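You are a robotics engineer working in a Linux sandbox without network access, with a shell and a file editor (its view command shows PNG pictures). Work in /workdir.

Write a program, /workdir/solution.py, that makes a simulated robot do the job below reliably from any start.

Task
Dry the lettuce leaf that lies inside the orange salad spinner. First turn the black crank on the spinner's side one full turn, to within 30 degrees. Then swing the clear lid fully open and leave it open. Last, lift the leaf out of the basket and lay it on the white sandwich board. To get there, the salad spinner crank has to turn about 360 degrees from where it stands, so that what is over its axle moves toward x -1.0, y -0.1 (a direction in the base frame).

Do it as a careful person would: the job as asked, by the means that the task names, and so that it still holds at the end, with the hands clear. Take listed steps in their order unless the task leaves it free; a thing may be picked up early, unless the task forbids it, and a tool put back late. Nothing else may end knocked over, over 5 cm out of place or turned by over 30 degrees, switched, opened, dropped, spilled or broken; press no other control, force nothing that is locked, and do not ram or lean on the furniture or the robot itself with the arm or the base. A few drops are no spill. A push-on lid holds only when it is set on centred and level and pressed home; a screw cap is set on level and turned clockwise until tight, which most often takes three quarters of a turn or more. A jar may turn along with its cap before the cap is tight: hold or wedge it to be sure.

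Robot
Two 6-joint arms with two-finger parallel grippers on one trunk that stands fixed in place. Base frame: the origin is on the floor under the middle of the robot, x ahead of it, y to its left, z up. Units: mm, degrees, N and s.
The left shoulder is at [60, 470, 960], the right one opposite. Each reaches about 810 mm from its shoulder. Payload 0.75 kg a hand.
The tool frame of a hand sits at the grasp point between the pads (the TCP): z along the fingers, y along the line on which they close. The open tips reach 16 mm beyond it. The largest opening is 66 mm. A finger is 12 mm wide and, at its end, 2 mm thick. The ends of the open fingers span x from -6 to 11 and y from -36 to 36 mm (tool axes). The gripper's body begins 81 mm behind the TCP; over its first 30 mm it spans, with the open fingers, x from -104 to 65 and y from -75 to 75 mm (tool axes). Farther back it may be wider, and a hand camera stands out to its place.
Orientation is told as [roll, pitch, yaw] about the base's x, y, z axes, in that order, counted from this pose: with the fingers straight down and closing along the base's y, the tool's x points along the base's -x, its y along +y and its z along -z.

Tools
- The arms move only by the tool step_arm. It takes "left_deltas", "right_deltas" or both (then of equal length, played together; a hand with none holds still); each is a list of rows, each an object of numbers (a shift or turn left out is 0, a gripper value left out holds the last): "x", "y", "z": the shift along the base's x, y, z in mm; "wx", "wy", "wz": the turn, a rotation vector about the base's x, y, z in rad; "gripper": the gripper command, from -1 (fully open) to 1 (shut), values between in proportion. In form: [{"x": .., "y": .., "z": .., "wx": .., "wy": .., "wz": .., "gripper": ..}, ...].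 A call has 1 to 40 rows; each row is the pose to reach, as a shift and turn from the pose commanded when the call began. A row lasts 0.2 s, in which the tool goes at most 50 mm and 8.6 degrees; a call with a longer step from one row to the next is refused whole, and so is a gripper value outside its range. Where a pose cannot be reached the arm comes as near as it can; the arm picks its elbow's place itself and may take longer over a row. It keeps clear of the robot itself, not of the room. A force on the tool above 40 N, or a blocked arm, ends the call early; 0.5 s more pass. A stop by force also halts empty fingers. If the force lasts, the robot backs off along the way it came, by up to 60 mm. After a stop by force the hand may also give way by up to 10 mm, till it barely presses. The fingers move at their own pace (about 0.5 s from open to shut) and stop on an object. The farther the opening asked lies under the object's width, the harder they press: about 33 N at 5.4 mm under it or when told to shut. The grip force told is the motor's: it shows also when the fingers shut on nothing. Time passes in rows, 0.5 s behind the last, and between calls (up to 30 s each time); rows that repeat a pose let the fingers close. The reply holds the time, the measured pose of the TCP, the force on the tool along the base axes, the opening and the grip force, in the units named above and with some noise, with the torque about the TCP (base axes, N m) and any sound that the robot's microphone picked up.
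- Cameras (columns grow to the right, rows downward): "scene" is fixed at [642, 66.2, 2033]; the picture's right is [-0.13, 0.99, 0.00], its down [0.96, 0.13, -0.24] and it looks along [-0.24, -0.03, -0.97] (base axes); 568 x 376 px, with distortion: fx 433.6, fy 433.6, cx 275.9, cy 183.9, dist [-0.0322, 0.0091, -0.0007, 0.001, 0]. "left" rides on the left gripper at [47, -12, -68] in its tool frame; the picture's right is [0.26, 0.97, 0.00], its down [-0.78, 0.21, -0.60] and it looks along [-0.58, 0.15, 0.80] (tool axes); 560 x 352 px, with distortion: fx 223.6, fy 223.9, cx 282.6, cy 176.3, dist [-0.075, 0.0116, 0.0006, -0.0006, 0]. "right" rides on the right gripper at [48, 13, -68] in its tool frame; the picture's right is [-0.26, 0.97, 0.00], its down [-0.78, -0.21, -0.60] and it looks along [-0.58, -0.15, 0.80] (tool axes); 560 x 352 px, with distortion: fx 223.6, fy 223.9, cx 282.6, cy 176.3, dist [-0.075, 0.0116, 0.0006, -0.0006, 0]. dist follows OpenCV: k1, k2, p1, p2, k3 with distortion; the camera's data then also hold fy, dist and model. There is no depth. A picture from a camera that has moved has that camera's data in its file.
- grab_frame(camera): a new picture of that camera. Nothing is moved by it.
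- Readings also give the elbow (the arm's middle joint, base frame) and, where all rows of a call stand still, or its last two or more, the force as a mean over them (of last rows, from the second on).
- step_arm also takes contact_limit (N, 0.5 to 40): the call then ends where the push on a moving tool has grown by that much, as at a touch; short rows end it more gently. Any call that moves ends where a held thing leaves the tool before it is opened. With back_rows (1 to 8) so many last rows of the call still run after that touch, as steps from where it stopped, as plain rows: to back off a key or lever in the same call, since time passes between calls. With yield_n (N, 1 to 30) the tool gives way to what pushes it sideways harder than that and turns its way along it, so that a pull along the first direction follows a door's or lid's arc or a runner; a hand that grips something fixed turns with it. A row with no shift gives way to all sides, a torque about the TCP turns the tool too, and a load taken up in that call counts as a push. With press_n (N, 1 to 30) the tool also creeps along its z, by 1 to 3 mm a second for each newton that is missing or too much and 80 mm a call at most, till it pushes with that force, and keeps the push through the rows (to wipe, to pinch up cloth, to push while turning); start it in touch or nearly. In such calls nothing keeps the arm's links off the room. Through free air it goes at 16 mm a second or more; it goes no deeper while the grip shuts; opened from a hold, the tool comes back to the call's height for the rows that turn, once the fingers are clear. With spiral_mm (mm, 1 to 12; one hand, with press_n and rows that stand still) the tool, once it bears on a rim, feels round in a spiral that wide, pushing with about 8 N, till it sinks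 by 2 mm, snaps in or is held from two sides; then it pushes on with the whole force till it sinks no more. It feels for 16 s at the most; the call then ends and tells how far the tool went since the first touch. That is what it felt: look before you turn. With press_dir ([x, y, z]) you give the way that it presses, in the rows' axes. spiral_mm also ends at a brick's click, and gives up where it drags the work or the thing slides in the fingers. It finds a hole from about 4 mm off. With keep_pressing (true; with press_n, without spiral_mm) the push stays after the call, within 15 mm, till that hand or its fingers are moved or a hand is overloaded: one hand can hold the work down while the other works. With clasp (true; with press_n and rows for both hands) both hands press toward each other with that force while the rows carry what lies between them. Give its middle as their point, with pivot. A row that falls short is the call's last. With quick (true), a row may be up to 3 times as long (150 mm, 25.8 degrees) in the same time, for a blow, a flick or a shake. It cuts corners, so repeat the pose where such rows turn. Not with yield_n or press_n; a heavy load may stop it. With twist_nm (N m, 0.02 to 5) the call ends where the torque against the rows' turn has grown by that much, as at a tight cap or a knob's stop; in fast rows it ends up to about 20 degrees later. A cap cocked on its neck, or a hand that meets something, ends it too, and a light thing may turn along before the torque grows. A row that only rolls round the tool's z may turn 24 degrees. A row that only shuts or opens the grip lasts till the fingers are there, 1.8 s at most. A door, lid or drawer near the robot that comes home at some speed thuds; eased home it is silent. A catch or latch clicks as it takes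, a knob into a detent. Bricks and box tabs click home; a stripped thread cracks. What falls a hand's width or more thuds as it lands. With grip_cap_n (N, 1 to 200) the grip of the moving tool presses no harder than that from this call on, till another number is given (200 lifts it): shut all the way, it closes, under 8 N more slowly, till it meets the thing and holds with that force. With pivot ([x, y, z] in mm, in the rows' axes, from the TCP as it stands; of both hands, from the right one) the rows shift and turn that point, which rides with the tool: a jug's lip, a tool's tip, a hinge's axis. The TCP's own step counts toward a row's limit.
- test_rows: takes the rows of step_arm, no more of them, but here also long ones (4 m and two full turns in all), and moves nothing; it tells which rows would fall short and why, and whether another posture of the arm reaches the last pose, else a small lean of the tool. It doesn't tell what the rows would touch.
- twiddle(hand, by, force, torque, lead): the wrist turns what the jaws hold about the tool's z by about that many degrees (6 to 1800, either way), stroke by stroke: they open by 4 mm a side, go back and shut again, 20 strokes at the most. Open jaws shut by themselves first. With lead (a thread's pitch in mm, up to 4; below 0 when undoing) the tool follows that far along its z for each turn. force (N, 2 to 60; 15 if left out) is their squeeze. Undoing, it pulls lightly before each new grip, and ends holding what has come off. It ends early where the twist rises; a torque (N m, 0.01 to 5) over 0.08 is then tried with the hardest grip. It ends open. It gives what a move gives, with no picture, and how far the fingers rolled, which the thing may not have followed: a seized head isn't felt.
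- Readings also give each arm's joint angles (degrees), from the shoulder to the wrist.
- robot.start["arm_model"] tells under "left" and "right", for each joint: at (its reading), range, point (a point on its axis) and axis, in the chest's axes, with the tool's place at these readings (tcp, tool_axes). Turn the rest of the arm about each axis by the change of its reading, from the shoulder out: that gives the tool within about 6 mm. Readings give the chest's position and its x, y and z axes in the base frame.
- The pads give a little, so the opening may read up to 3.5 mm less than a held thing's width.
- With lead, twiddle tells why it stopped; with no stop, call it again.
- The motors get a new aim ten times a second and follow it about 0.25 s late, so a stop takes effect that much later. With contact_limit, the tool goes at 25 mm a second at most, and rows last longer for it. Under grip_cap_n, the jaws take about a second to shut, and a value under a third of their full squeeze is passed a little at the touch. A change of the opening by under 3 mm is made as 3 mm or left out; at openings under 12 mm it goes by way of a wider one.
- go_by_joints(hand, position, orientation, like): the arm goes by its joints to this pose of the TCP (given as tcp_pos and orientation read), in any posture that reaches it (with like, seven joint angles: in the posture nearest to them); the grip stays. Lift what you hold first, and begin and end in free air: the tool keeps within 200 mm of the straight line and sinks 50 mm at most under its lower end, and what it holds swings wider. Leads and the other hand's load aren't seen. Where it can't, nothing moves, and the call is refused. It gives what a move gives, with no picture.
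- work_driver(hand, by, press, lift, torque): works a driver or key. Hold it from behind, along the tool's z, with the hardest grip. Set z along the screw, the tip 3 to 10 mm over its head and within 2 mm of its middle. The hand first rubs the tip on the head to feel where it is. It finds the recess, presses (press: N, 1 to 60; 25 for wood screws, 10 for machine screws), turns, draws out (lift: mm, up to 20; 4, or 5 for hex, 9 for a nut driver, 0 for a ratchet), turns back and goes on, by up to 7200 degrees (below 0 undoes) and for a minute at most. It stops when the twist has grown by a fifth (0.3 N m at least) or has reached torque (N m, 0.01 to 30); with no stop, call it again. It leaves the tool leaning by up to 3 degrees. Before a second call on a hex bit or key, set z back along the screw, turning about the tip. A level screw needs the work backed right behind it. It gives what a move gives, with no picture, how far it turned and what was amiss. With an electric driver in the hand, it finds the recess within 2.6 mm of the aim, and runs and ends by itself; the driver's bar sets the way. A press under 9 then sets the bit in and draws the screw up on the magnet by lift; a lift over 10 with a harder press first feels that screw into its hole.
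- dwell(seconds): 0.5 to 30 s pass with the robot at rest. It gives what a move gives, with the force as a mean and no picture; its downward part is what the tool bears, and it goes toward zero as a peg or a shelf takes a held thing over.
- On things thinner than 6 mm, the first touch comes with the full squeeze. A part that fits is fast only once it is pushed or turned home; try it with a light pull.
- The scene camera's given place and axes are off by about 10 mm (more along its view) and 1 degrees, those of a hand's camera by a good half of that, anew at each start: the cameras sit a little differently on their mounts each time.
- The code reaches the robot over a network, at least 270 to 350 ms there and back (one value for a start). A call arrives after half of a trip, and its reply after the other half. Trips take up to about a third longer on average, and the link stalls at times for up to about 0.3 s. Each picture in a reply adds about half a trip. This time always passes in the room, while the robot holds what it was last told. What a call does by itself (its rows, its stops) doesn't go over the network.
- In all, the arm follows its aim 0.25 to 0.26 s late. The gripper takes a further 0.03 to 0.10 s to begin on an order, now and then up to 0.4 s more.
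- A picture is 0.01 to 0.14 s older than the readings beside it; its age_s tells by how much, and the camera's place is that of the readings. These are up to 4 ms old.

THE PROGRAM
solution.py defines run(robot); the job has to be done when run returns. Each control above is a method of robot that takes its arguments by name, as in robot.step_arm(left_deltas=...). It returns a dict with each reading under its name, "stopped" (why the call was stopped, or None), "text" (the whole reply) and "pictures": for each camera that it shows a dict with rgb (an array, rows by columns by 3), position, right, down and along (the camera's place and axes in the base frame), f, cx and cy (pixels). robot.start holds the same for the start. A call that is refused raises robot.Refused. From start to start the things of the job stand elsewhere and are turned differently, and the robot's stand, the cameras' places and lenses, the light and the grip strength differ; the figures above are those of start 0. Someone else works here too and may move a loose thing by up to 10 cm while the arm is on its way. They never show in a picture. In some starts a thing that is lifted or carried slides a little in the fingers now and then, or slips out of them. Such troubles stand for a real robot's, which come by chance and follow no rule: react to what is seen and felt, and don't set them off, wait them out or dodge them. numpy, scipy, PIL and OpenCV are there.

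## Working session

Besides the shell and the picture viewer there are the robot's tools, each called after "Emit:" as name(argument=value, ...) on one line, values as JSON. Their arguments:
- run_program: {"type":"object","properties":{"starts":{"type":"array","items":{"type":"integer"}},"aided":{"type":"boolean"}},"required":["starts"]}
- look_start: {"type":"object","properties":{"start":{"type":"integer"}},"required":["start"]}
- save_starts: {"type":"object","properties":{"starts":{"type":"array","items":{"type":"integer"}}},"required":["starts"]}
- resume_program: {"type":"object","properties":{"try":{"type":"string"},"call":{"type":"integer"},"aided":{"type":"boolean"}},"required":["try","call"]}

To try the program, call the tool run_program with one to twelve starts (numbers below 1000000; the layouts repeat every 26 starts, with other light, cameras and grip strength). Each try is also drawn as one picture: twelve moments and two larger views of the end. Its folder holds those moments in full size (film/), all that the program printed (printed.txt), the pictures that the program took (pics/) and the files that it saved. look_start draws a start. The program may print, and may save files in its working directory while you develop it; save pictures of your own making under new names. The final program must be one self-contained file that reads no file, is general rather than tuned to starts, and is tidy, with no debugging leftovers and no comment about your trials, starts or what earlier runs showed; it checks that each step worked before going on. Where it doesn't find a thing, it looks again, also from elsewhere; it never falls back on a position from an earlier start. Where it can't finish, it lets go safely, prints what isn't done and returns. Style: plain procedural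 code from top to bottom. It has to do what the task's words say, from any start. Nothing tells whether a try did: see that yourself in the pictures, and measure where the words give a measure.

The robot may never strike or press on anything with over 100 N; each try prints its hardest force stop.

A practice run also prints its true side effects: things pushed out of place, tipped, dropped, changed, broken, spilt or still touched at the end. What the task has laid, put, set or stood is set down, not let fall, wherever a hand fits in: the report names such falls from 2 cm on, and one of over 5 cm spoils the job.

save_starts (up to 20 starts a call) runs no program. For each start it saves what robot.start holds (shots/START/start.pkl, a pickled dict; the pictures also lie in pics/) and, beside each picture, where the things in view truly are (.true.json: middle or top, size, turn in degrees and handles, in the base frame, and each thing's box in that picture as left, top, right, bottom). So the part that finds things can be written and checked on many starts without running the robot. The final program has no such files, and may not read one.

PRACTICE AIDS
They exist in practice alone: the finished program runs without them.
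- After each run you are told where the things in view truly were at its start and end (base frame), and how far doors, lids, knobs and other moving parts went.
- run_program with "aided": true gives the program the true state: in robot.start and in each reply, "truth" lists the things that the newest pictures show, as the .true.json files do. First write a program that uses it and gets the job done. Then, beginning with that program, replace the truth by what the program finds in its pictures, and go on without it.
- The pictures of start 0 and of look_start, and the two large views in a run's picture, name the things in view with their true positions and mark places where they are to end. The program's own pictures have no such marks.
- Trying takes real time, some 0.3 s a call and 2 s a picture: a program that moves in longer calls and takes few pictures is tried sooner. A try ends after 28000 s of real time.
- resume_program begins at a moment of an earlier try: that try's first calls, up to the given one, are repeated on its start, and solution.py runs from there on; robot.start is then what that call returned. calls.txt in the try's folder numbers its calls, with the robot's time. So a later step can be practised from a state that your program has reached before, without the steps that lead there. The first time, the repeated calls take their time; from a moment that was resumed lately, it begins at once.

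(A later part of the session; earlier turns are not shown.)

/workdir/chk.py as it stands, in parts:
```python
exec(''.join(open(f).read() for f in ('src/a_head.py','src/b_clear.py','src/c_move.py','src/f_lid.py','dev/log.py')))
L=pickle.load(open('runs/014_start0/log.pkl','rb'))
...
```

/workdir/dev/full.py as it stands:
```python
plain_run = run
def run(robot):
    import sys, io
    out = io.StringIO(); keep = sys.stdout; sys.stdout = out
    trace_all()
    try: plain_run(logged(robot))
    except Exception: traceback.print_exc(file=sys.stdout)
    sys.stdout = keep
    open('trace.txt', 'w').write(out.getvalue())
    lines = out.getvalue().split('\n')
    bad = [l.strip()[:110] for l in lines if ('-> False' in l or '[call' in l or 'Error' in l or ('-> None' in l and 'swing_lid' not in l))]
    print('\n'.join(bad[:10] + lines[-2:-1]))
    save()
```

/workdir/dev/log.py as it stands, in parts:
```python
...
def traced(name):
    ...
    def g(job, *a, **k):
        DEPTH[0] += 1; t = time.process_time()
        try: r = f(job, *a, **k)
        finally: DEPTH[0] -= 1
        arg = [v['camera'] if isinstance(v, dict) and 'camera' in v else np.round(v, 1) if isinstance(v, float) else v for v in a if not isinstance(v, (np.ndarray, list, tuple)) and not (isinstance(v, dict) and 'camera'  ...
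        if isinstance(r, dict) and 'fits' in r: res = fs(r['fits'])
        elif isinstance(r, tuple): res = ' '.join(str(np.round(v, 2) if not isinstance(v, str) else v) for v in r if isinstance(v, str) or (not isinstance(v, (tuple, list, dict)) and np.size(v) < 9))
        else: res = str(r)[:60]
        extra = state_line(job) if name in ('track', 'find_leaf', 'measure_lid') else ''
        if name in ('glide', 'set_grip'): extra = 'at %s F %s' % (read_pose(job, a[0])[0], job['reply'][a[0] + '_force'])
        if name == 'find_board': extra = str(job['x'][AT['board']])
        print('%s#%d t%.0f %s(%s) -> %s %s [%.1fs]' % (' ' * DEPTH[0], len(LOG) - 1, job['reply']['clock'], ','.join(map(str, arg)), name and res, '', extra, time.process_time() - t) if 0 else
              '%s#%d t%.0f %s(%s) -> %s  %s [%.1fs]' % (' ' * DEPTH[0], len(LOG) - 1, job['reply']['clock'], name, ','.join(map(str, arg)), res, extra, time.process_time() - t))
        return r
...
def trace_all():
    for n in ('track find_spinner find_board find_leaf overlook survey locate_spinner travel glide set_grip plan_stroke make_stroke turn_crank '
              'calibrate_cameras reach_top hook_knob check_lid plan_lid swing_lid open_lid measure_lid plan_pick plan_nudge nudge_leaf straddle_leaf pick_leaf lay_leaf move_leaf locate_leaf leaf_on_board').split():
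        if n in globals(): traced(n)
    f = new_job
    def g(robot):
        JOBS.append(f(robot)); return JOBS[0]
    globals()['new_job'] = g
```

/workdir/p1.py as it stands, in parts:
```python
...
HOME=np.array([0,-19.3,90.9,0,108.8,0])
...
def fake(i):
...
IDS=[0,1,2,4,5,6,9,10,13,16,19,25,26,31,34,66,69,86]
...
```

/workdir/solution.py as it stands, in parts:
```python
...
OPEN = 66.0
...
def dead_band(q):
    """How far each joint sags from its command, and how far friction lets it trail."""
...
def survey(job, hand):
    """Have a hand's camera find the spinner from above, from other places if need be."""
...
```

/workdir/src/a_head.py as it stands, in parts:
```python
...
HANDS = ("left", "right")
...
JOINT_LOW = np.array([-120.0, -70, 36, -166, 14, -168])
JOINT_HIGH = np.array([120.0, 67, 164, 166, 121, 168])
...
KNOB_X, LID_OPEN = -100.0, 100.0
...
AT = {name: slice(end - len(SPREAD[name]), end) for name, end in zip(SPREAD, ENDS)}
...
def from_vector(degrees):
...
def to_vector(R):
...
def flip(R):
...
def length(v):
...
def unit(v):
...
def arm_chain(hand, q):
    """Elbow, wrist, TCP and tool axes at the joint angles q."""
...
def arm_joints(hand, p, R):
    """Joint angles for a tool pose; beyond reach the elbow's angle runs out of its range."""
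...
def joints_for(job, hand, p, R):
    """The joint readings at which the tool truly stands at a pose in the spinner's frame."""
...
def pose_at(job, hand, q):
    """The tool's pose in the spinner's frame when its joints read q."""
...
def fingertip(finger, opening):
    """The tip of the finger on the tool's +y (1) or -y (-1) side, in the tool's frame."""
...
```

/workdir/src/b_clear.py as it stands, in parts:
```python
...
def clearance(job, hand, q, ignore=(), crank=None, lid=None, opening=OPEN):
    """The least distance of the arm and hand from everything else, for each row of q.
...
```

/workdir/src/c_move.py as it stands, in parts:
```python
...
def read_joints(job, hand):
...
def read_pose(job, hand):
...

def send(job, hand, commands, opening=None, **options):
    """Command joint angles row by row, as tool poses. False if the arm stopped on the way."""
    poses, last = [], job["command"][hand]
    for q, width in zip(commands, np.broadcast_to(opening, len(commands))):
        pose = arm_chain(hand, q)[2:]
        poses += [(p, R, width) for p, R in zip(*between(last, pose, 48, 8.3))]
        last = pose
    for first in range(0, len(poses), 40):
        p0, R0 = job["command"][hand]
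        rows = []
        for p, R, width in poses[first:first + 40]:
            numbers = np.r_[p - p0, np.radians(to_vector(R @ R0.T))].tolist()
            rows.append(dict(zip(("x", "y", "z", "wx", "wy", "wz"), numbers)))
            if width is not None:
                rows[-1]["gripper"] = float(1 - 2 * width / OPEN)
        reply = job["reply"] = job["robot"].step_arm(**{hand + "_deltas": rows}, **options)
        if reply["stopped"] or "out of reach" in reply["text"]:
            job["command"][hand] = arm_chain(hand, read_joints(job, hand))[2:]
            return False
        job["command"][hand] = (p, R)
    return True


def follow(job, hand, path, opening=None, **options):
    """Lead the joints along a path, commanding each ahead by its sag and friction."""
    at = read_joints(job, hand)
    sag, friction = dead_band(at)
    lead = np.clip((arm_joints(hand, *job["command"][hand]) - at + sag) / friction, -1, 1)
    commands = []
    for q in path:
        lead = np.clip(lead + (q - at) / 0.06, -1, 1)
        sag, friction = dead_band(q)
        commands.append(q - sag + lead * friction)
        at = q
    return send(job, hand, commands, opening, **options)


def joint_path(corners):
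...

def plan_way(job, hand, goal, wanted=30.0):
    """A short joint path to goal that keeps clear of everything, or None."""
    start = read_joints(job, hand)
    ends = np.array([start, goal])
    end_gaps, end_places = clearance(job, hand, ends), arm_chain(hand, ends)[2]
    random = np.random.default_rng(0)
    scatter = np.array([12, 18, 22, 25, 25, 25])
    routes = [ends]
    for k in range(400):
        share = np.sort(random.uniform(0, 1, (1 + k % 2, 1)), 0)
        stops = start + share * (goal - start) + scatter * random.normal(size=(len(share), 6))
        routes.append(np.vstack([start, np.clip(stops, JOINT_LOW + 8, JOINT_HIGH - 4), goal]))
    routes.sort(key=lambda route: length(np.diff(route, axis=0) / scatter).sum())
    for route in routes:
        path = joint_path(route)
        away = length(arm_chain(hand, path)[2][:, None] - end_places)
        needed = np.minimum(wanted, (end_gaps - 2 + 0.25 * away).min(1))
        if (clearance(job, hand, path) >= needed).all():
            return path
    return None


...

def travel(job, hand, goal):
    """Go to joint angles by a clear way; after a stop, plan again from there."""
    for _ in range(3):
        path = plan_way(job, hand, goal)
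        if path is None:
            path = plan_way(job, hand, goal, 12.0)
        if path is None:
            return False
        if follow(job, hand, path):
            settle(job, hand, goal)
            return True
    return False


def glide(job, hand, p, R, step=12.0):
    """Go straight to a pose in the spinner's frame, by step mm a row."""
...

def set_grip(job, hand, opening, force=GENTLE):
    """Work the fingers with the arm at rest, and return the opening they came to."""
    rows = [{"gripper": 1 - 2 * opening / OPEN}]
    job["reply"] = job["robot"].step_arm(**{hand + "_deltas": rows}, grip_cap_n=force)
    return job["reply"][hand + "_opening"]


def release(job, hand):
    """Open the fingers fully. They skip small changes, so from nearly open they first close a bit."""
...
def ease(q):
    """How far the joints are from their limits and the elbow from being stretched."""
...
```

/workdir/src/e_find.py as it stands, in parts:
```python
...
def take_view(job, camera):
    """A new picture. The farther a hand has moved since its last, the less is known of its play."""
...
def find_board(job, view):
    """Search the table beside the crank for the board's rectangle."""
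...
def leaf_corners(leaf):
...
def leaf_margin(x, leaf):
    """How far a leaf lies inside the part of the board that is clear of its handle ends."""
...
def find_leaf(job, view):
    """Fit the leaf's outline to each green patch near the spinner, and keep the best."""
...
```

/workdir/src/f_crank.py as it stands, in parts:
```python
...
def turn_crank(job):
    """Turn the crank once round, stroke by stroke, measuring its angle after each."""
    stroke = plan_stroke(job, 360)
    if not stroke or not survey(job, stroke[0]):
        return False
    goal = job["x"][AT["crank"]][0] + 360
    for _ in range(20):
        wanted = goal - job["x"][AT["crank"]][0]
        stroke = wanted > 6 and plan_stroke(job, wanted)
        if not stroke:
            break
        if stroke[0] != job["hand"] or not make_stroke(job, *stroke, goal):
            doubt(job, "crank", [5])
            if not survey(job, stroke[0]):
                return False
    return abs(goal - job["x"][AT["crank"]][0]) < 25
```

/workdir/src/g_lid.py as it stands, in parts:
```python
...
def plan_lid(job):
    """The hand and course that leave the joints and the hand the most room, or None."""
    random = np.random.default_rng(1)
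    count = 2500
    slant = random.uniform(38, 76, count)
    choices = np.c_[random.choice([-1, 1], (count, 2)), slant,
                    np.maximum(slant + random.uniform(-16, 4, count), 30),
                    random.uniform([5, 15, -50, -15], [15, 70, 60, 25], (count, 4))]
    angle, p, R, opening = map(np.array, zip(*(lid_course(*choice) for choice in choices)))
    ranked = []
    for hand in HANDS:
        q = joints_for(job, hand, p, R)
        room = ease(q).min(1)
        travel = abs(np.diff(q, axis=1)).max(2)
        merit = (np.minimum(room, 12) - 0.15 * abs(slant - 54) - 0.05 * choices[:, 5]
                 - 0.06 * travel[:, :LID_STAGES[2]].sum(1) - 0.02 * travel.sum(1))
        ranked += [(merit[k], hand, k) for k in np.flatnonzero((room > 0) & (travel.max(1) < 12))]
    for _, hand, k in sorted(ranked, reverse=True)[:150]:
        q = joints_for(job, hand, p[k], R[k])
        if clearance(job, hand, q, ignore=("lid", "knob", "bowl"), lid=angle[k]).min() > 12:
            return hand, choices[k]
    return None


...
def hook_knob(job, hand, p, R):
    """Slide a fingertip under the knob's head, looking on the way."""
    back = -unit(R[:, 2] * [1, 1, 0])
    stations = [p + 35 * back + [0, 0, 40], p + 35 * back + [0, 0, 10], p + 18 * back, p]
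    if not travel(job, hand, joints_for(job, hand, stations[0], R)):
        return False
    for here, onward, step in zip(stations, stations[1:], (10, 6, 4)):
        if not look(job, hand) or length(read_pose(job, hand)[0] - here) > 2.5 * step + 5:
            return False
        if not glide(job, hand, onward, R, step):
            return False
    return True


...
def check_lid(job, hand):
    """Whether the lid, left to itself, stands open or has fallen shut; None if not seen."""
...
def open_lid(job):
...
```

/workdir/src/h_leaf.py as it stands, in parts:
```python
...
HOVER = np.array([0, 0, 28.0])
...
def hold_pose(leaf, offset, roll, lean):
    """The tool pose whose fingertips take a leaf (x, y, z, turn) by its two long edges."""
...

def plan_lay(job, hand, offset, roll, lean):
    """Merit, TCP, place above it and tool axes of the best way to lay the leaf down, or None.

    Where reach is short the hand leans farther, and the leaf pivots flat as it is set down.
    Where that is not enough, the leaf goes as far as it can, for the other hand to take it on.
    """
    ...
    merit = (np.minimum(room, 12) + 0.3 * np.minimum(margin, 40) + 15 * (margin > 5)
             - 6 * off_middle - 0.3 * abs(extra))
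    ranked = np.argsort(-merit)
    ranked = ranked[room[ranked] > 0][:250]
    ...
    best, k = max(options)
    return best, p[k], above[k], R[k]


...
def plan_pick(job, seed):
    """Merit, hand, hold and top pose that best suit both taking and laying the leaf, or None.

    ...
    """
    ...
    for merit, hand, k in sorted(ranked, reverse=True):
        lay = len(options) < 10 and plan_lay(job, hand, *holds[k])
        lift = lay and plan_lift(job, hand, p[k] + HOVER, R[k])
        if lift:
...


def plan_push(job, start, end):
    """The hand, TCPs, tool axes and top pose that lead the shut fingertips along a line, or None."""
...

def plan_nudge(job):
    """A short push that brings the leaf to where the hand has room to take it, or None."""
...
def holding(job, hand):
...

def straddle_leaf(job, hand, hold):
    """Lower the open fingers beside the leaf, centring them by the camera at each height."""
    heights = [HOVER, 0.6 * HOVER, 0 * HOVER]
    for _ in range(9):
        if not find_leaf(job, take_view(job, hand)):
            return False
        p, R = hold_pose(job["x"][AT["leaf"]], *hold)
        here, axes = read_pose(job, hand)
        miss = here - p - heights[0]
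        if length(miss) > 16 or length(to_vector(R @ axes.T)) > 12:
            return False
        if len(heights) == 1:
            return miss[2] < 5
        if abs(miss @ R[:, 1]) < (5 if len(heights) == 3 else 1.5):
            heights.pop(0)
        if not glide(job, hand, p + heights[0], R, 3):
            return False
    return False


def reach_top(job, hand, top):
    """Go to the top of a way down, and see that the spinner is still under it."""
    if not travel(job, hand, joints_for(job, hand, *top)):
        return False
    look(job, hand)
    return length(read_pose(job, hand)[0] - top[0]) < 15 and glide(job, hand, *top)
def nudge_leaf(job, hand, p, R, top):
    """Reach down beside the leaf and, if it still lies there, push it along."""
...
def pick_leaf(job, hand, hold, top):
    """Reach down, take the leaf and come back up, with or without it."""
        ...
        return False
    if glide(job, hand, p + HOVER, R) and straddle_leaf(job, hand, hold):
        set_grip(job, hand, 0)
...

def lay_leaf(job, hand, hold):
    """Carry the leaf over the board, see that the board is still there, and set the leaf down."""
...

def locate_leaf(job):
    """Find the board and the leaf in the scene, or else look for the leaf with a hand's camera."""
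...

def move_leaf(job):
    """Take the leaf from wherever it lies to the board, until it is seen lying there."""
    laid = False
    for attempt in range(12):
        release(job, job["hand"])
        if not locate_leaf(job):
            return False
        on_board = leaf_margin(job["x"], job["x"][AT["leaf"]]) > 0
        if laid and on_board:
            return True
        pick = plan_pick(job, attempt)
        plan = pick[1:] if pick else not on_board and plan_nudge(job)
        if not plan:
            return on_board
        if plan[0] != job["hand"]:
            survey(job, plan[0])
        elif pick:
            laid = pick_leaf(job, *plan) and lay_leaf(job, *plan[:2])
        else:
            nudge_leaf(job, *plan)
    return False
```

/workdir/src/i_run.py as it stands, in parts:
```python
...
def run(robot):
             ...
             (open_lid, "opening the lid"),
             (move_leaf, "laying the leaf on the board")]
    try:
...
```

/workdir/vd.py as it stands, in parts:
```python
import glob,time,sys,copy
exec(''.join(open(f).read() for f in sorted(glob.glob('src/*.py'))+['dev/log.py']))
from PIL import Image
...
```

```bash
cd /workdir && cp -r src src_v1 && python3 - <<'E'
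def sub(f,a,b,new):
    s=open(f).read();i=s.index(a);j=s.index(b,i) if b else len(s);open(f,'w').write(s[:i]+new+s[j:])
def rep(f,a,b):
    s=open(f).read();assert s.count(a)==1,(f,a,s.count(a));open(f,'w').write(s.replace(a,b))
c='src/c_move.py'
rep(c,'''        reply = job["reply"] = job["robot"].step_arm(**{hand + "_deltas": rows}, **options)
''','''        try:
            reply = job["reply"] = job["robot"].step_arm(**{hand + "_deltas": rows})
        except job["robot"].Refused:
            return False
''')
rep(c,'def send(job, hand, commands, opening=None, **options):','def send(job, hand, commands, opening):')
rep(c,'def follow(job, hand, path, opening=None, **options):','def follow(job, hand, path, opening=None):')
rep(c,'return send(job, hand, commands, opening, **options)','return send(job, hand, commands, opening)')
sub(c,'def plan_way','def travel','''def is_clear(job, hand, path, wanted):
    """Whether a joint path keeps wanted mm from everything, or less where its ends are nearer."""
    gap, places = clearance(job, hand, path), arm_chain(hand, path)[2]
    away = length(places[:, None] - places[[0, -1]])
    return (gap >= np.minimum(wanted, (gap[[0, -1]] - 2 + 0.25 * away).min(1))).all()


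def plan_way(job, hand, goal):
    """A short joint path to goal that keeps clear of everything, or None."""
    start = read_joints(job, hand)
    random = np.random.default_rng(0)
    scatter = np.array([12, 18, 22, 25, 25, 25])
    routes = [np.array([start, goal])]
    for k in range(400):
        part = np.sort(random.uniform(0, 1, (1 + k % 2, 1)), 0)
        aside = scatter * random.normal(size=(len(part), 6)) * random.uniform(0.3, 1.2)
        stops = np.clip(start + part * (goal - start) + aside, JOINT_LOW + 8, JOINT_HIGH - 4)
        routes.append(np.vstack([start, stops, goal]))
    routes.sort(key=lambda route: length(np.diff(route, axis=0) / scatter).sum())
    for wanted in (30, 12):
        for route in routes:
            if is_clear(job, hand, np.vstack([start, joint_path(route)]), wanted):
                return joint_path(route)
    return None


def trim_command(job, hand, goal):
    """In free air, count what lies between the joints and their goal as an error of the command."""
    error = np.clip(read_joints(job, hand) - goal, -3, 3)
    job["command"][hand] = arm_chain(hand, arm_joints(hand, *job["command"][hand]) + error)[2:]


def settle(job, hand, goal):
    for _ in range(2):
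        if length(arm_chain(hand, read_joints(job, hand))[2] - arm_chain(hand, goal)[2]) > 3:
            trim_command(job, hand, goal)
            follow(job, hand, [goal])


''')
rep(c,'''        if path is None:
            path = plan_way(job, hand, goal, 12.0)
''','')
rep(c,'''def set_grip(''','''def glide_freely(job, hand, p, R, step=12.0):
    """Glide through free air, and learn from where the hand comes to rest."""
    if not glide(job, hand, p, R, step):
        return False
    trim_command(job, hand, joints_for(job, hand, p, R))
    return True


def set_grip(''')
g='src/g_lid.py'
rep(g,'''            return False
        if not glide(job, hand, onward, R, step):
''','''            return False
        if not (glide if onward is p else glide_freely)(job, hand, onward, R, step):
''')
open(g,'a').write('''

def keep_lid_open(job):
    angle = check_lid(job, job["hand"])
    return angle is not None and (angle > LID_OPEN - 7 or open_lid(job))
''')
rep('src/f_crank.py','wanted > 6 and','wanted > 12 and')
h='src/h_leaf.py'
rep(h,'''             - 6 * off_middle - 0.3 * abs(extra))
''','''             - 6 * off_middle - 0.3 * abs(extra) - 0.03 * abs(up - start).max(1))
''')
rep(h,'def plan_lay(job, hand, offset, roll, lean):','def plan_lay(job, hand, start, offset, roll, lean):')
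rep(h,'''        lay = len(options) < 10 and plan_lay(job, hand, *holds[k])
''','''        start = joints_for(job, hand, p[k], R[k])
        lay = len(options) < 10 and plan_lay(job, hand, start, *holds[k])
''')
rep(h,'''def plan_push(''','''def plan_carry(job, hand, p, R):
    """A joint path that takes the leaf to a pose, low over the table and nearly level, or None."""
    random = np.random.default_rng(5)
    start, goal = read_joints(job, hand), joints_for(job, hand, p, R)
    part = np.linspace(0, 1, 31)[:, None, None]
    direct_p, direct_R = pose_at(job, hand, start + part * (goal - start))
    early, late, tilt = random.uniform(-1, 1, (3, 1500, 3)) * np.linspace(0, 1, 1500)[:, None]**0.5
    over = np.r_[p[:2], max(p[2], direct_p[0, 0, 2])]
    way_p = ((1 - part)**3 * direct_p[0] + part**3 * p + 3 * part * (1 - part)
             * ((1 - part) * ((direct_p[0] + over) / 2 + 120 * early) + part * (over + 120 * late)))
    way_R = from_vector((25 * np.sin(np.pi * part) * tilt).reshape(-1, 3))
    way_R = way_R.reshape(len(part), -1, 3, 3) @ direct_R
    q = joints_for(job, hand, way_p, way_R)
    slope = length((way_R @ flip(direct_R[0]))[..., :2, 2])
    cost = (way_p[..., 2] + 150 * slope + 2 * np.maximum(-100 - way_p[..., 0], 0)).mean(0)
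    usable = np.flatnonzero((ease(q).min(0) > -5) & (abs(np.diff(q, axis=0)).max((0, 2)) < 14))
    for k in usable[np.argsort(cost[usable])]:
        if is_clear(job, hand, q[:, k], 22):
            return q[1:, k]
    return None


def plan_push(''')
sub(h,'def straddle_leaf','def reach_top','''def straddle_leaf(job, hand, hold):
    """Lower the open fingers beside the leaf, once the camera shows them centred just above it.

    They have only 3 mm to spare, so each correction comes from above, with the same friction.
    """
    for attempt in range(8):
        if not find_leaf(job, take_view(job, hand)):
            return False
        p, R = hold_pose(job["x"][AT["leaf"]], *hold)
        here, axes = read_pose(job, hand)
        miss = here - p + (axes - R) @ fingertip(0, 0)
        if length(miss[:2]) > 16 or length(to_vector(R @ axes.T)) > 12:
            return False
        if attempt and abs(miss @ R[:, 1]) < 0.7 + 0.15 * attempt:
            entered = glide(job, hand, p + 0.2 * HOVER, R, 2)
            if entered and (read_pose(job, hand)[0] - p - 0.2 * HOVER)[2] < 3:
                return glide(job, hand, p, R, 2) and (read_pose(job, hand)[0] - p)[2] < 5
        if attempt and not glide(job, hand, p + HOVER, R, 5):
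            return False
        if not glide_freely(job, hand, p + 0.6 * HOVER, R, 3):
            return False
    return False


''')
rep(h,'if glide(job, hand, p + HOVER, R) and straddle','if glide_freely(job, hand, p + HOVER, R) and straddle')
sub(h,'def lay_leaf','def locate_leaf','''def carry_leaf(job, hand, p, R):
    path = plan_carry(job, hand, p, R)
    if path is not None and follow(job, hand, path):
        trim_command(job, hand, path[-1])
    elif not holding(job, hand) or not travel(job, hand, joints_for(job, hand, p, R)):
        return False
    return holding(job, hand)


def set_down(job, hand, pose, top):
    """Lower the leaf from the top pose, let go and come back. False if it was lost on the way."""
    lowered = glide(job, hand, *pose, 5) and holding(job, hand)
    release(job, hand)
    glide(job, hand, *top, 8)
    return lowered


def lay_leaf(job, hand, hold, top):
    """Carry the leaf over the board, see that the board is still there, and set the leaf down.

    If there is no way to the board, the leaf goes back to where it was taken.
    """
    for _ in range(3):
        lay, board = plan_lay(job, hand, read_joints(job, hand), *hold), job["x"][AT["board"]]
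        if not lay or not carry_leaf(job, hand, *lay[2]):
            break
        find_board(job, take_view(job, "scene"))
        if length(job["x"][AT["board"]] - board) < 20:
            return set_down(job, hand, *lay[1:])
    if holding(job, hand) and carry_leaf(job, hand, *top):
        set_down(job, hand, hold_pose(job["x"][AT["leaf"]], *hold), top)
    return False


''')
rep(h,'lay_leaf(job, *plan[:2])','lay_leaf(job, *plan)')
rep(h,'return best, p[k], above[k], R[k]','return best, (p[k], R[k]), (above[k], R[k])')
rep(h,'"""Merit, TCP, place above it and tool axes of the best way to lay the leaf down, or None.','"""Merit, tool pose and pose above it of the best way to lay the leaf down, or None.')
i='src/i_run.py'
sub(i,'             (move_leaf,','    for hand in HANDS:\n        release','''             (move_leaf, "laying the leaf on the board"),
             (keep_lid_open, "seeing that the lid has stayed open")]
    while steps and steps[0][0](job):
        steps.pop(0)
''')
rep('dev/log.py','calibrate_cameras reach_top','calibrate_cameras reach_top plan_carry carry_leaf set_down')
rep('dev/log.py',"else: res = str(r)[:60]","elif isinstance(r, np.ndarray): res = str(r.shape)\n        else: res = str(r)[:60]")
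rep('dev/full.py',"and 'swing_lid' not in l))","and not any(w in l for w in ('swing_lid', 'plan_pick', 'nudge_leaf'))))")
E
cat p3.py; cat p1.py | head -30
```

```text
exec(open('p1.py').read().split("if __name__")[0])
from multiprocessing import Pool
def f(a):
    i,leaf=a;job=fake(i);job['x'][AT['lid']]=100;job['x'][AT['leaf']]=leaf;t=time.time();out=[]
    for n in range(5):
        l=job['x'][AT['leaf']].copy()
        if leaf_margin(job['x'],l)>0: out.append('OK');break
        pk=plan_pick(job,n)
        if pk:
            m,h,hold,top=pk;job['hand']=h;_,p,ab,R=plan_lay(job,h,*hold);ax=np.cross(R[:,1],[0,0,1])*(1 if hold[1]==0 else -1)
            job['q'][h]=HOME;w0=plan_way(job,h,joints_for(job,h,*top));job['q'][h]=joints_for(job,h,*top);P,RR=hold_pose(l,*hold);job['load'][h]=(leaf_corners(l)-P)@RR;w=plan_way(job,h,joints_for(job,h,ab,R));job['load'][h]=np.zeros((0,3))
            job['x'][AT['leaf']]=np.r_[(p+R@fingertip(0,0)-hold[0]*ax)[:2],18,np.degrees(np.arctan2(ax[1],ax[0]))]
            out.append('pick %s%s m%.0f lean %.0f%s'%(h[0],hold,m,np.degrees(np.arccos(-R[2,2])),' NOWAY' if w is None or w0 is None else ''))
        else:
            nd=plan_nudge(job)
            if not nd: out.append('STUCK');break
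            d=nd[1][1]-nd[1][0];d=d-6*unit(d);job['hand']=nd[0];job['x'][AT['leaf']]+=np.r_[d,0];out.append('nudge %s%s'%(nd[0][0],d[:2].round()))
    return '%d leaf %s '%(i,np.round(leaf))+' | '.join(out)+' %.1fs'%(time.time()-t)
rng=np.random.default_rng(0);A=[(i,[0,-55,30,90]) for i in (0,14,86)]
for i in [0]*20+[86]*5+[13]*10+[9]*4+[6]*4:
    while 1:
        l=np.r_[rng.uniform(-80,80,2),30,90+rng.normal()*15]
        if length(leaf_corners(l)[:,:2]).max()<112: break
    A.append((i,l))
for o in Pool(2).map(f,A,1): print(o)
exec(open('vd.py').read())
L=pickle.load(open('stands.pkl','rb'))
HOME=np.array([0,-19.3,90.9,0,108.8,0])
def read_joints(job,h): return job['q'][h]
def fake(i):
    job={'x':np.zeros(ENDS[-1]),'q':{h:HOME for h in HANDS},'load':{h:np.zeros((0,3)) for h in HANDS},'hand':None};job['x'][:4]=L[i]['sp'];job['x'][AT['board']]=np.r_[L[i]['board'],L[i]['byaw']];return job
IDS=[0,1,2,4,5,6,9,10,13,16,19,25,26,31,34,66,69,86]
if __name__=='__main__':
  for i in IDS:
    job=fake(i);a=0;out=[];t=time.time()
    while a<354:
        s=plan_stroke(job,360-a)
        if not s: out.append('STUCK at %d'%a);break
        h,R,c,sw=s;job['hand']=h;p,RR=stroke_poses(a,np.linspace(0,sw,9),R,c);q=joints_for(job,h,p-STAND_OFF*RR[...,2],RR);w=plan_way(job,h,q[0])
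        out.append('%s %.0f c%.2f lean%.0f x%+.0f e%.0f w%s'%(h[0],sw,c,np.degrees(np.arcsin(R[1,2])),np.sign(R[1,0]),ease(joints_for(job,h,p,RR)).min(),None if w is None else len(w)))
        a+=sw;job['x'][4]=a;job['q'][h]=q[-1]
    print(i,L[i]['sp'][:2].round(),' | '.join(out),'%.1fs'%(time.time()-t))
```

```bash
cd /workdir && cat > p3.py <<'E'
exec(open('p1.py').read().split("if __name__")[0])
from multiprocessing import Pool
np.set_printoptions(precision=0)
def f(a):
    i,leaf=a;job=fake(i);job['x'][AT['lid']]=100;job['x'][AT['leaf']]=leaf;t=time.time();out=[]
    for n in range(6):
        l=job['x'][AT['leaf']].copy()
        if leaf_margin(job['x'],l)>0: out.append('OK');break
        pk=plan_pick(job,n)
        if pk:
            m,h,hold,top=pk;job['hand']=h
            job['q'][h]=HOME;w0=plan_way(job,h,joints_for(job,h,*top));job['q'][h]=joints_for(job,h,*top);P,RR=hold_pose(l,*hold);job['load'][h]=(leaf_corners(l)-P)@RR
            lay=plan_lay(job,h,job['q'][h],*hold)
            if not lay: out.append('NOLAY');break
            _,(p,R),ab=lay;ax=np.cross(R[:,1],[0,0,1])*(1 if hold[1]==0 else -1)
            w=plan_carry(job,h,*ab);c='NOCARRY'
            if w is not None:
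                P,RR=pose_at(job,h,w);c='x%.0f z%.0f t%.0f'%(P[:,0].min(),P[:,2].max(),np.degrees(np.arccos((RR@top[1].T)[:,2,2].min())))
            job['load'][h]=np.zeros((0,3))
            job['x'][AT['leaf']]=np.r_[(p+R@fingertip(0,0)-hold[0]*ax)[:2],18,np.degrees(np.arctan2(ax[1],ax[0]))]
            out.append('pick %s%s %s%s'%(h[0],hold,c,' NOWAY' if w0 is None else ''))
        else:
            nd=plan_nudge(job)
            if not nd: out.append('STUCK');break
            d=nd[1][1]-nd[1][0];d=d-6*unit(d);job['hand']=nd[0];job['x'][AT['leaf']]+=np.r_[d,0];out.append('nudge %s%s'%(nd[0][0],d[:2].round()))
    return ('%d leaf %s '%(i,np.round(leaf))+' | '.join(out)+' %.1fs'%(time.time()-t)).replace('. ',' ').replace('  ',' ')
rng=np.random.default_rng(0);A=[(i,[0,-55,30,90]) for i in IDS]
if len(sys.argv)>1:
  A=[]
  for i in map(int,sys.argv[1:]):
    while 1:
        l=np.r_[rng.uniform(-80,80,2),30,90+rng.normal()*15]
        if length(leaf_corners(l)[:,:2]).max()<112: break
    A.append((i,l))
for o in Pool(2).map(f,A,1): print(o)
E
export OMP_NUM_THREADS=1 OPENBLAS_NUM_THREADS=1; python3 p3.py
```

```text
0 leaf [ 0 -55 30 90] pick l[ 12 180 30.] x-136 z233 t13 | pick r[0 0 0.] x-107 z111 t6 | OK 2.1s
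1 leaf [ 0 -55 30 90] pick l[ 12 180 30.] x-102 z258 t19 | OK 1.1s
2 leaf [ 0 -55 30 90] pick l[ 12 180 30.] x-104 z247 t14 | OK 1.1s
4 leaf [ 0 -55 30 90] pick l[ 12 180 30.] x-72 z272 t19 | OK 1.4s
5 leaf [ 0 -55 30 90] pick r[ 12 180 30.] x5 z232 t19 | OK 2.0s
6 leaf [ 0 -55 30 90] pick r[24 0 0.] x-133 z253 t18 | OK 2.1s
9 leaf [ 0 -55 30 90] pick l[ 12 180 30.] x-105 z264 t19 | OK 1.4s
10 leaf [ 0 -55 30 90] pick r[24 0 0.] x-122 z253 t18 | OK 1.8s
13 leaf [ 0 -55 30 90] pick r[24 0 0.] x-77 z270 t18 | OK 2.0s
16 leaf [ 0 -55 30 90] pick l[24 0 0.] x-107 z246 t18 | OK 1.1s
19 leaf [ 0 -55 30 90] pick l[ 12 180 30.] x-122 z249 t19 | OK 1.1s
25 leaf [ 0 -55 30 90] pick r[24 0 0.] x-123 z253 t18 | OK 1.9s
26 leaf [ 0 -55 30 90] pick l[ 12 180 30.] x-98 z258 t19 | OK 1.1s
31 leaf [ 0 -55 30 90] pick r[24 0 0.] x-18 z249 t18 | OK 1.1s
34 leaf [ 0 -55 30 90] pick l[24 0 0.] x-37 z282 t18 | OK 2.5s
66 leaf [ 0 -55 30 90] pick l[ 12 180 30.] x-99 z258 t19 | OK 1.1s
69 leaf [ 0 -55 30 90] pick r[24 0 0.] x-29 z271 t18 | OK 2.0s
86 leaf [ 0 -55 30 90] pick l[ 12 180 30.] x-133 z233 t13 | pick r[0 0 0.] x-104 z110 t6 | OK 2.0s
```

```bash
cd /workdir && sed -i 's/2 \* np.maximum(-100 - way_p/3 * np.maximum(-30 - way_p/' src/h_leaf.py && export OMP_NUM_THREADS=1 OPENBLAS_NUM_THREADS=1 && python3 p3.py | cut -d']' -f2- | tr '\n' ';' && cat src/*.py dev/log.py dev/full.py > solution.py
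```

```text
 pick l[ 12 180 30.] x-136 z254 t13 | pick r[0 0 0.] x-103 z111 t8 | OK 2.0s; pick l[ 12 180 30.] x-74 z281 t19 | OK 1.3s; pick l[ 12 180 30.] x-104 z254 t14 | OK 0.9s; pick l[ 12 180 30.] x-41 z283 t21 | OK 1.5s; pick r[ 12 180 30.] x5 z232 t19 | OK 2.0s; pick r[24 0 0.] x-64 z275 t27 | OK 1.8s; pick l[ 12 180 30.] x-59 z276 t19 | OK 1.2s; pick r[24 0 0.] x-49 z275 t28 | OK 1.9s; pick r[24 0 0.] x-33 z282 t18 | OK 1.9s; pick l[24 0 0.] x-88 z275 t25 | OK 1.1s; pick l[ 12 180 30.] x-122 z264 t19 | OK 0.9s; pick r[24 0 0.] x-50 z275 t28 | OK 2.0s; pick l[ 12 180 30.] x-69 z281 t19 | OK 1.3s; pick r[24 0 0.] x-18 z249 t18 | OK 1.2s; pick l[24 0 0.] x-17 z277 t18 | OK 2.4s; pick l[ 12 180 30.] x-70 z281 t19 | OK 1.4s; pick r[24 0 0.] x-29 z271 t18 | OK 2.0s; pick l[ 12 180 30.] x-133 z254 t13 | pick r[0 0 0.] x-103 z110 t14 | OK 2.5s;
```

Emit:
run_program(starts=[2,4,7,8,11,12,18,19], aided=true)

```text
start 2: the program ran to its end; ended at 245 s after 108 calls; force stops 0; side effects: none; picture: runs/022_start2/film.png
truly, at the start (base frame, mm): salad spinner crank middle [473.0, -59.0, 932.0], turned to -0.0 degrees (shut 0.0, open 360.0); salad spinner lid middle [480.0, 150.0, 924.0], turned to -0.0 degrees (shut 0.0, open 100.0); lettuce leaf middle [481.0, 95.0, 774.0], turned -3.0 degrees; board top [469.0, -171.0, 755.0], turned 177.0 degrees; tomato middle [333.0, 367.0, 769.0], turned -3.0 degrees
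truly, at the end (base frame, mm): salad spinner crank middle [475.0, -60.0, 932.0], turned to 358.8 degrees (shut 0.0, open 360.0); salad spinner lid middle [668.0, 141.0, 1088.0], turned to 100.0 degrees (shut 0.0, open 100.0); lettuce leaf middle [380.0, -135.0, 762.0], turned 43.0 degrees; board top [469.0, -171.0, 755.0], turned 177.0 degrees; tomato middle [333.0, 367.0, 769.0], turned -3.0 degrees
truly, parts that move: salad spinner crank turns from 0 (shut) to 360 (open) degrees: -0 at the start, -0 to 358.8 on the way, 358.8 at the end; salad spinner lid turns from 0 (shut) to 100 (open) degrees: -0 at the start, -0 to 100 on the way, 100 at the end; salad spinner basket turns from 0 (shut) to 360 (open) degrees: -0 at the start, -0 to 1794.1 on the way, 1794 at the end
Done.

start 4: the program ran to its end; ended at 253 s after 114 calls; force stops 0; side effects: none; picture: runs/022_start4/film.png
truly, at the start (base frame, mm): salad spinner crank middle [479.0, 110.0, 941.0], turned to -0.0 degrees (shut 0.0, open 360.0); salad spinner lid middle [490.0, 319.0, 933.0], turned to -0.0 degrees (shut 0.0, open 100.0); lettuce leaf middle [490.0, 264.0, 783.0], turned -4.0 degrees; board top [542.0, -8.0, 764.0], turned 176.0 degrees; tomato middle [349.0, 539.0, 778.0], turned -4.0 degrees; salad spinner basket middle [494.0, 319.0, 809.0], turned to -0.0 degrees (shut 0.0, open 360.0); salad spinner middle [505.0, 305.0, 847.0], turned -94.0 degrees
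truly, at the end (base frame, mm): salad spinner crank middle [477.0, 109.0, 941.0], turned to 357.9 degrees (shut 0.0, open 360.0); salad spinner lid middle [677.0, 300.0, 1098.0], turned to 99.4 degrees (shut 0.0, open 100.0); lettuce leaf middle [471.0, 1.0, 771.0], turned 88.0 degrees; board top [542.0, -8.0, 764.0], turned 176.0 degrees; tomato middle [349.0, 539.0, 778.0], turned -4.0 degrees; salad spinner basket middle [494.0, 317.0, 809.0], turned to 1789.5 degrees (shut 0.0, open 360.0); salad spinner middle [505.0, 303.0, 847.0], turned -95.0 degrees
truly, parts that move: salad spinner crank turns from 0 (shut) to 360 (open) degrees: -0 at the start, -0 to 357.9 on the way, 357.9 at the end; salad spinner lid turns from 0 (shut) to 100 (open) degrees: -0 at the start, -0 to 99.4 on the way, 99.4 at the end; salad spinner basket turns from 0 (shut) to 360 (open) degrees: -0 at the start, -0 to 1789.6 on the way, 1789.5 at the end
#11 t27 overlook(right,300,50,0) -> False   [0.0s]
#11 t27 overlook(right,260,65,1) -> False   [0.0s]
Done.

start 7: the program ran to its end; ended at 268 s after 116 calls; force stops 0; side effects: none; picture: runs/022_start7/film.png
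truly, at the start (base frame, mm): salad spinner crank middle [519.0, 52.0, 940.0], turned to -0.0 degrees (shut 0.0, open 360.0); salad spinner lid middle [526.0, 260.0, 932.0], turned to -0.0 degrees (shut 0.0, open 100.0); lettuce leaf middle [527.0, 206.0, 782.0], turned -3.0 degrees; board top [532.0, -84.0, 763.0], turned 177.0 degrees; tomato middle [381.0, 478.0, 778.0], turned -3.0 degrees
truly, at the end (base frame, mm): salad spinner crank middle [518.0, 51.0, 940.0], turned to 359.4 degrees (shut 0.0, open 360.0); salad spinner lid middle [712.0, 249.0, 1097.0], turned to 98.8 degrees (shut 0.0, open 100.0); lettuce leaf middle [457.0, -48.0, 771.0], turned 48.0 degrees; board top [532.0, -84.0, 763.0], turned 177.0 degrees; tomato middle [381.0, 478.0, 778.0], turned -3.0 degrees
truly, parts that move: salad spinner crank turns from 0 (shut) to 360 (open) degrees: -0 at the start, -0 to 359.4 on the way, 359.4 at the end; salad spinner lid turns from 0 (shut) to 100 (open) degrees: -0 at the start, -0 to 98.8 on the way, 98.8 at the end; salad spinner basket turns from 0 (shut) to 360 (open) degrees: -0 at the start, -0 to 1797.2 on the way, 1797.2 at the end
Done.

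start 8: the program ran to its end; ended at 245 s after 106 calls; force stops 0; side effects: none; picture: runs/022_start8/film.png
truly, at the start (base frame, mm): salad spinner crank middle [499.0, 1.0, 933.0], turned to -0.0 degrees (shut 0.0, open 360.0); salad spinner lid middle [475.0, 209.0, 925.0], turned to -0.0 degrees (shut 0.0, open 100.0); lettuce leaf middle [483.0, 154.0, 775.0], turned 6.0 degrees; board top [533.0, -124.0, 756.0], turned -174.0 degrees; tomato middle [297.0, 401.0, 771.0], turned 6.0 degrees
truly, at the end (base frame, mm): salad spinner crank middle [499.0, 1.0, 933.0], turned to 358.9 degrees (shut 0.0, open 360.0); salad spinner lid middle [658.0, 226.0, 1090.0], turned to 98.6 degrees (shut 0.0, open 100.0); lettuce leaf middle [455.0, -103.0, 763.0], turned 54.0 degrees; board top [533.0, -124.0, 756.0], turned -174.0 degrees; tomato middle [297.0, 401.0, 771.0], turned 6.0 degrees
truly, parts that move: salad spinner crank turns from 0 (shut) to 360 (open) degrees: -0 at the start, -0.6 to 358.9 on the way, 358.9 at the end; salad spinner lid turns from 0 (shut) to 100 (open) degrees: -0 at the start, -0 to 98.6 on the way, 98.6 at the end; salad spinner basket turns from 0 (shut) to 360 (open) degrees: -0 at the start, -2.8 to 1794.5 on the way, 1794.5 at the end
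Done.

start 11: the program ran to its end; ended at 258 s after 109 calls; force stops 0; side effects: none; picture: runs/022_start11/film.png
truly, at the start (base frame, mm): salad spinner crank middle [482.0, 9.0, 931.0], turned to -0.0 degrees (shut 0.0, open 360.0); salad spinner lid middle [479.0, 218.0, 923.0], turned to -0.0 degrees (shut 0.0, open 100.0); lettuce leaf middle [482.0, 163.0, 773.0], turned 0.0 degrees; board top [461.0, -107.0, 754.0], turned 0.0 degrees; tomato middle [323.0, 428.0, 768.0], turned 0.0 degrees
truly, at the end (base frame, mm): salad spinner crank middle [481.0, 8.0, 931.0], turned to 359.6 degrees (shut 0.0, open 360.0); salad spinner lid middle [664.0, 216.0, 1087.0], turned to 99.0 degrees (shut 0.0, open 100.0); lettuce leaf middle [408.0, -101.0, 761.0], turned 39.0 degrees; board top [461.0, -107.0, 754.0], turned 0.0 degrees
truly, parts that move: salad spinner crank turns from 0 (shut) to 360 (open) degrees: -0 at the start, -0.2 to 359.6 on the way, 359.6 at the end; salad spinner lid turns from 0 (shut) to 100 (open) degrees: -0 at the start, -0 to 99 on the way, 99 at the end; salad spinner basket turns from 0 (shut) to 360 (open) degrees: -0 at the start, -0.8 to 1798.1 on the way, 1798.1 at the end
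Done.

start 12: the program ran to its end; ended at 244 s after 111 calls; force stops 0; side effects: none; picture: runs/022_start12/film.png
truly, at the start (base frame, mm): salad spinner crank middle [481.0, -63.0, 930.0], turned to -0.0 degrees (shut 0.0, open 360.0); salad spinner lid middle [474.0, 146.0, 922.0], turned to -0.0 degrees (shut 0.0, open 100.0); lettuce leaf middle [478.0, 91.0, 772.0], turned 1.0 degrees; board top [463.0, -179.0, 753.0], turned 1.0 degrees; tomato middle [313.0, 353.0, 767.0], turned 1.0 degrees
truly, at the end (base frame, mm): salad spinner crank middle [483.0, -64.0, 930.0], turned to 357.8 degrees (shut 0.0, open 360.0); salad spinner lid middle [661.0, 149.0, 1086.0], turned to 100.0 degrees (shut 0.0, open 100.0); lettuce leaf middle [346.0, -134.0, 760.0], turned 6.0 degrees; board top [463.0, -179.0, 753.0], turned 1.0 degrees; tomato middle [313.0, 353.0, 767.0], turned 1.0 degrees
truly, parts that move: salad spinner crank turns from 0 (shut) to 360 (open) degrees: -0 at the start, -0 to 357.8 on the way, 357.8 at the end; salad spinner lid turns from 0 (shut) to 100 (open) degrees: -0 at the start, -0 to 100 on the way, 100 at the end; salad spinner basket turns from 0 (shut) to 360 (open) degrees: -0 at the start, -0 to 1789 on the way, 1789 at the end
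Done.

start 18: the program ran to its end; ended at 249 s after 109 calls; force stops 0; side effects: none; picture: runs/022_start18/film.png
truly, at the start (base frame, mm): salad spinner crank middle [540.0, 38.0, 938.0], turned to -0.0 degrees (shut 0.0, open 360.0); salad spinner lid middle [523.0, 246.0, 930.0], turned to -0.0 degrees (shut 0.0, open 100.0); lettuce leaf middle [530.0, 192.0, 780.0], turned 4.0 degrees; board top [528.0, -79.0, 761.0], turned 4.0 degrees; tomato middle [353.0, 445.0, 775.0], turned 4.0 degrees
truly, at the end (base frame, mm): salad spinner crank middle [548.0, 37.0, 937.0], turned to 349.6 degrees (shut 0.0, open 360.0); salad spinner lid middle [709.0, 256.0, 1095.0], turned to 99.4 degrees (shut 0.0, open 100.0); lettuce leaf middle [456.0, -63.0, 768.0], turned 32.0 degrees; board top [528.0, -79.0, 761.0], turned 4.0 degrees; tomato middle [353.0, 445.0, 775.0], turned 4.0 degrees
truly, parts that move: salad spinner crank turns from 0 (shut) to 360 (open) degrees: -0 at the start, -0 to 349.6 on the way, 349.6 at the end; salad spinner lid turns from 0 (shut) to 100 (open) degrees: -0 at the start, -0 to 99.4 on the way, 99.4 at the end; salad spinner basket turns from 0 (shut) to 360 (open) degrees: -0 at the start, -0 to 1748.1 on the way, 1747.9 at the end
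Done.

start 19: the program ran to its end; ended at 229 s after 100 calls; force stops 0; side effects: none; picture: runs/022_start19/film.png
truly, at the start (base frame, mm): salad spinner crank middle [490.0, -27.0, 939.0], turned to -0.0 degrees (shut 0.0, open 360.0); salad spinner lid middle [464.0, 180.0, 930.0], turned to -0.0 degrees (shut 0.0, open 100.0); lettuce leaf middle [473.0, 126.0, 781.0], turned 6.0 degrees; board top [482.0, -145.0, 762.0], turned 6.0 degrees; tomato middle [285.0, 372.0, 776.0], turned 6.0 degrees
truly, at the end (base frame, mm): salad spinner crank middle [490.0, -27.0, 939.0], turned to 358.5 degrees (shut 0.0, open 360.0); salad spinner lid middle [650.0, 199.0, 1095.0], turned to 99.4 degrees (shut 0.0, open 100.0); lettuce leaf middle [381.0, -111.0, 769.0], turned 20.0 degrees; board top [482.0, -145.0, 762.0], turned 6.0 degrees; tomato middle [285.0, 372.0, 776.0], turned 6.0 degrees
truly, parts that move: salad spinner crank turns from 0 (shut) to 360 (open) degrees: -0 at the start, -0 to 358.6 on the way, 358.5 at the end; salad spinner lid turns from 0 (shut) to 100 (open) degrees: -0 at the start, -0 to 99.4 on the way, 99.4 at the end; salad spinner basket turns from 0 (shut) to 360 (open) degrees: -0 at the start, -0 to 1792.9 on the way, 1792.4 at the end
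#66 t144 measure_lid(left) -> None  cr 358.6 lid 12.5 | dsp [ 5.5 -3.3 -1.6 -0.3] true cr 358.6 lid 11.8 [0.9s
Done.
```

```bash
cd /workdir && python3 s1.py 022; python3 - <<'E'
def rep(f,a,b):
    s=open(f).read();assert s.count(a)==1,(f,a,s.count(a));open(f,'w').write(s.replace(a,b))
rep('src/f_crank.py','wanted > 12 and','wanted > 8 and')
s=open('src/h_leaf.py').read();i=s.index('def move_leaf')
s=s[:i]+'''def move_leaf(job):
    """Take the leaf from wherever it lies to the board, until it is seen lying where it was laid.

    A leaf that could first be laid only near the board's edge is passed on toward the middle.
    """
    laid, layings = False, 0
    for attempt in range(14):
        release(job, job["hand"])
        if not locate_leaf(job):
            return False
        leaf, board = job["x"][AT["leaf"]], job["x"][AT["board"]]
        done = laid and leaf_margin(job["x"], leaf) > 0
        if done and (layings > 1 or length(leaf[:2] - board[:2]) < 95):
            return True
        pick = plan_pick(job, attempt)
        plan = pick[1:] if pick else not done and plan_nudge(job)
        if not plan:
            return done
        if plan[0] != job["hand"]:
            survey(job, plan[0])
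        elif pick:
            laid = pick_leaf(job, *plan) and lay_leaf(job, *plan)
            layings += laid
        else:
            nudge_leaf(job, *plan)
    return False
'''
open('src/h_leaf.py','w').write(s)
E
cat > dev/drop.py <<'E'
plain_send = send
DROP = {'left': 3, 'at': None, 'rng': None}
def send(job, hand, commands, opening):
    if DROP['rng'] is None: DROP['rng'] = np.random.default_rng(int(job['robot'].start['pictures']['scene']['rgb'].sum()))
    if job['x'][AT['leaf']].any() and holding(job, hand) and job['reply'][hand + '_finger_force'] > 1.5 and DROP['left']:
        if DROP['at'] is None: DROP['at'] = int(DROP['rng'].integers(8, 50 if length(job['x'][AT['leaf']][:2]) < 150 else 25))
        if DROP['at'] < len(commands):
            plain_send(job, hand, commands[:DROP['at'] + 1], opening)
            print('[call] TEST DROP at', read_pose(job, hand)[0])
            set_grip(job, hand, OPEN); set_grip(job, hand, 0)
            DROP.update(at=None, left=DROP['left'] - 1)
            job['command'][hand] = arm_chain(hand, read_joints(job, hand) - dead_band(read_joints(job, hand))[0])[2:] if 0 else job['command'][hand]
            return False
        DROP['at'] -= len(commands)
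    return plain_send(job, hand, commands, opening)
E
cat src/*.py dev/log.py dev/drop.py dev/full.py > solution.py
```

```text
022_start11 y-0.0 z33.8 (1,0) | y+0.5 z19.8 (-1,-0) | T
022_start12 y+0.8 z31.9 (-0,-0) | y+0.1 z22.1 (-0,0) | T
022_start18 y-0.9 z33.1 (-2,-0) | y+1.0 z20.2 (1,0) | y-0.9 z21.3 (1,-0) | T
022_start19 y-2.0 z32.6 (-1,0) | y-1.1 z22.2 (1,-0) | y+1.4 z19.9 (-0,0) | y+0.0 z20.7 (0,-0) | T
022_start2 y-0.3 z31.5 (-1,0) | y-0.3 z21.8 (-0,-0) | T
022_start4 y-2.5 z31.3 (-2,-0) | y-0.6 z23.1 (1,-0) | T
022_start7 y-1.0 z33.8 (-4,0) | y-0.9 z21.7 (1,-0) | y+0.5 z19.0 (-0,-0) | T
022_start8 y-2.0 z33.2 (-1,-0) | y+0.3 z20.4 (1,-0) | T
```

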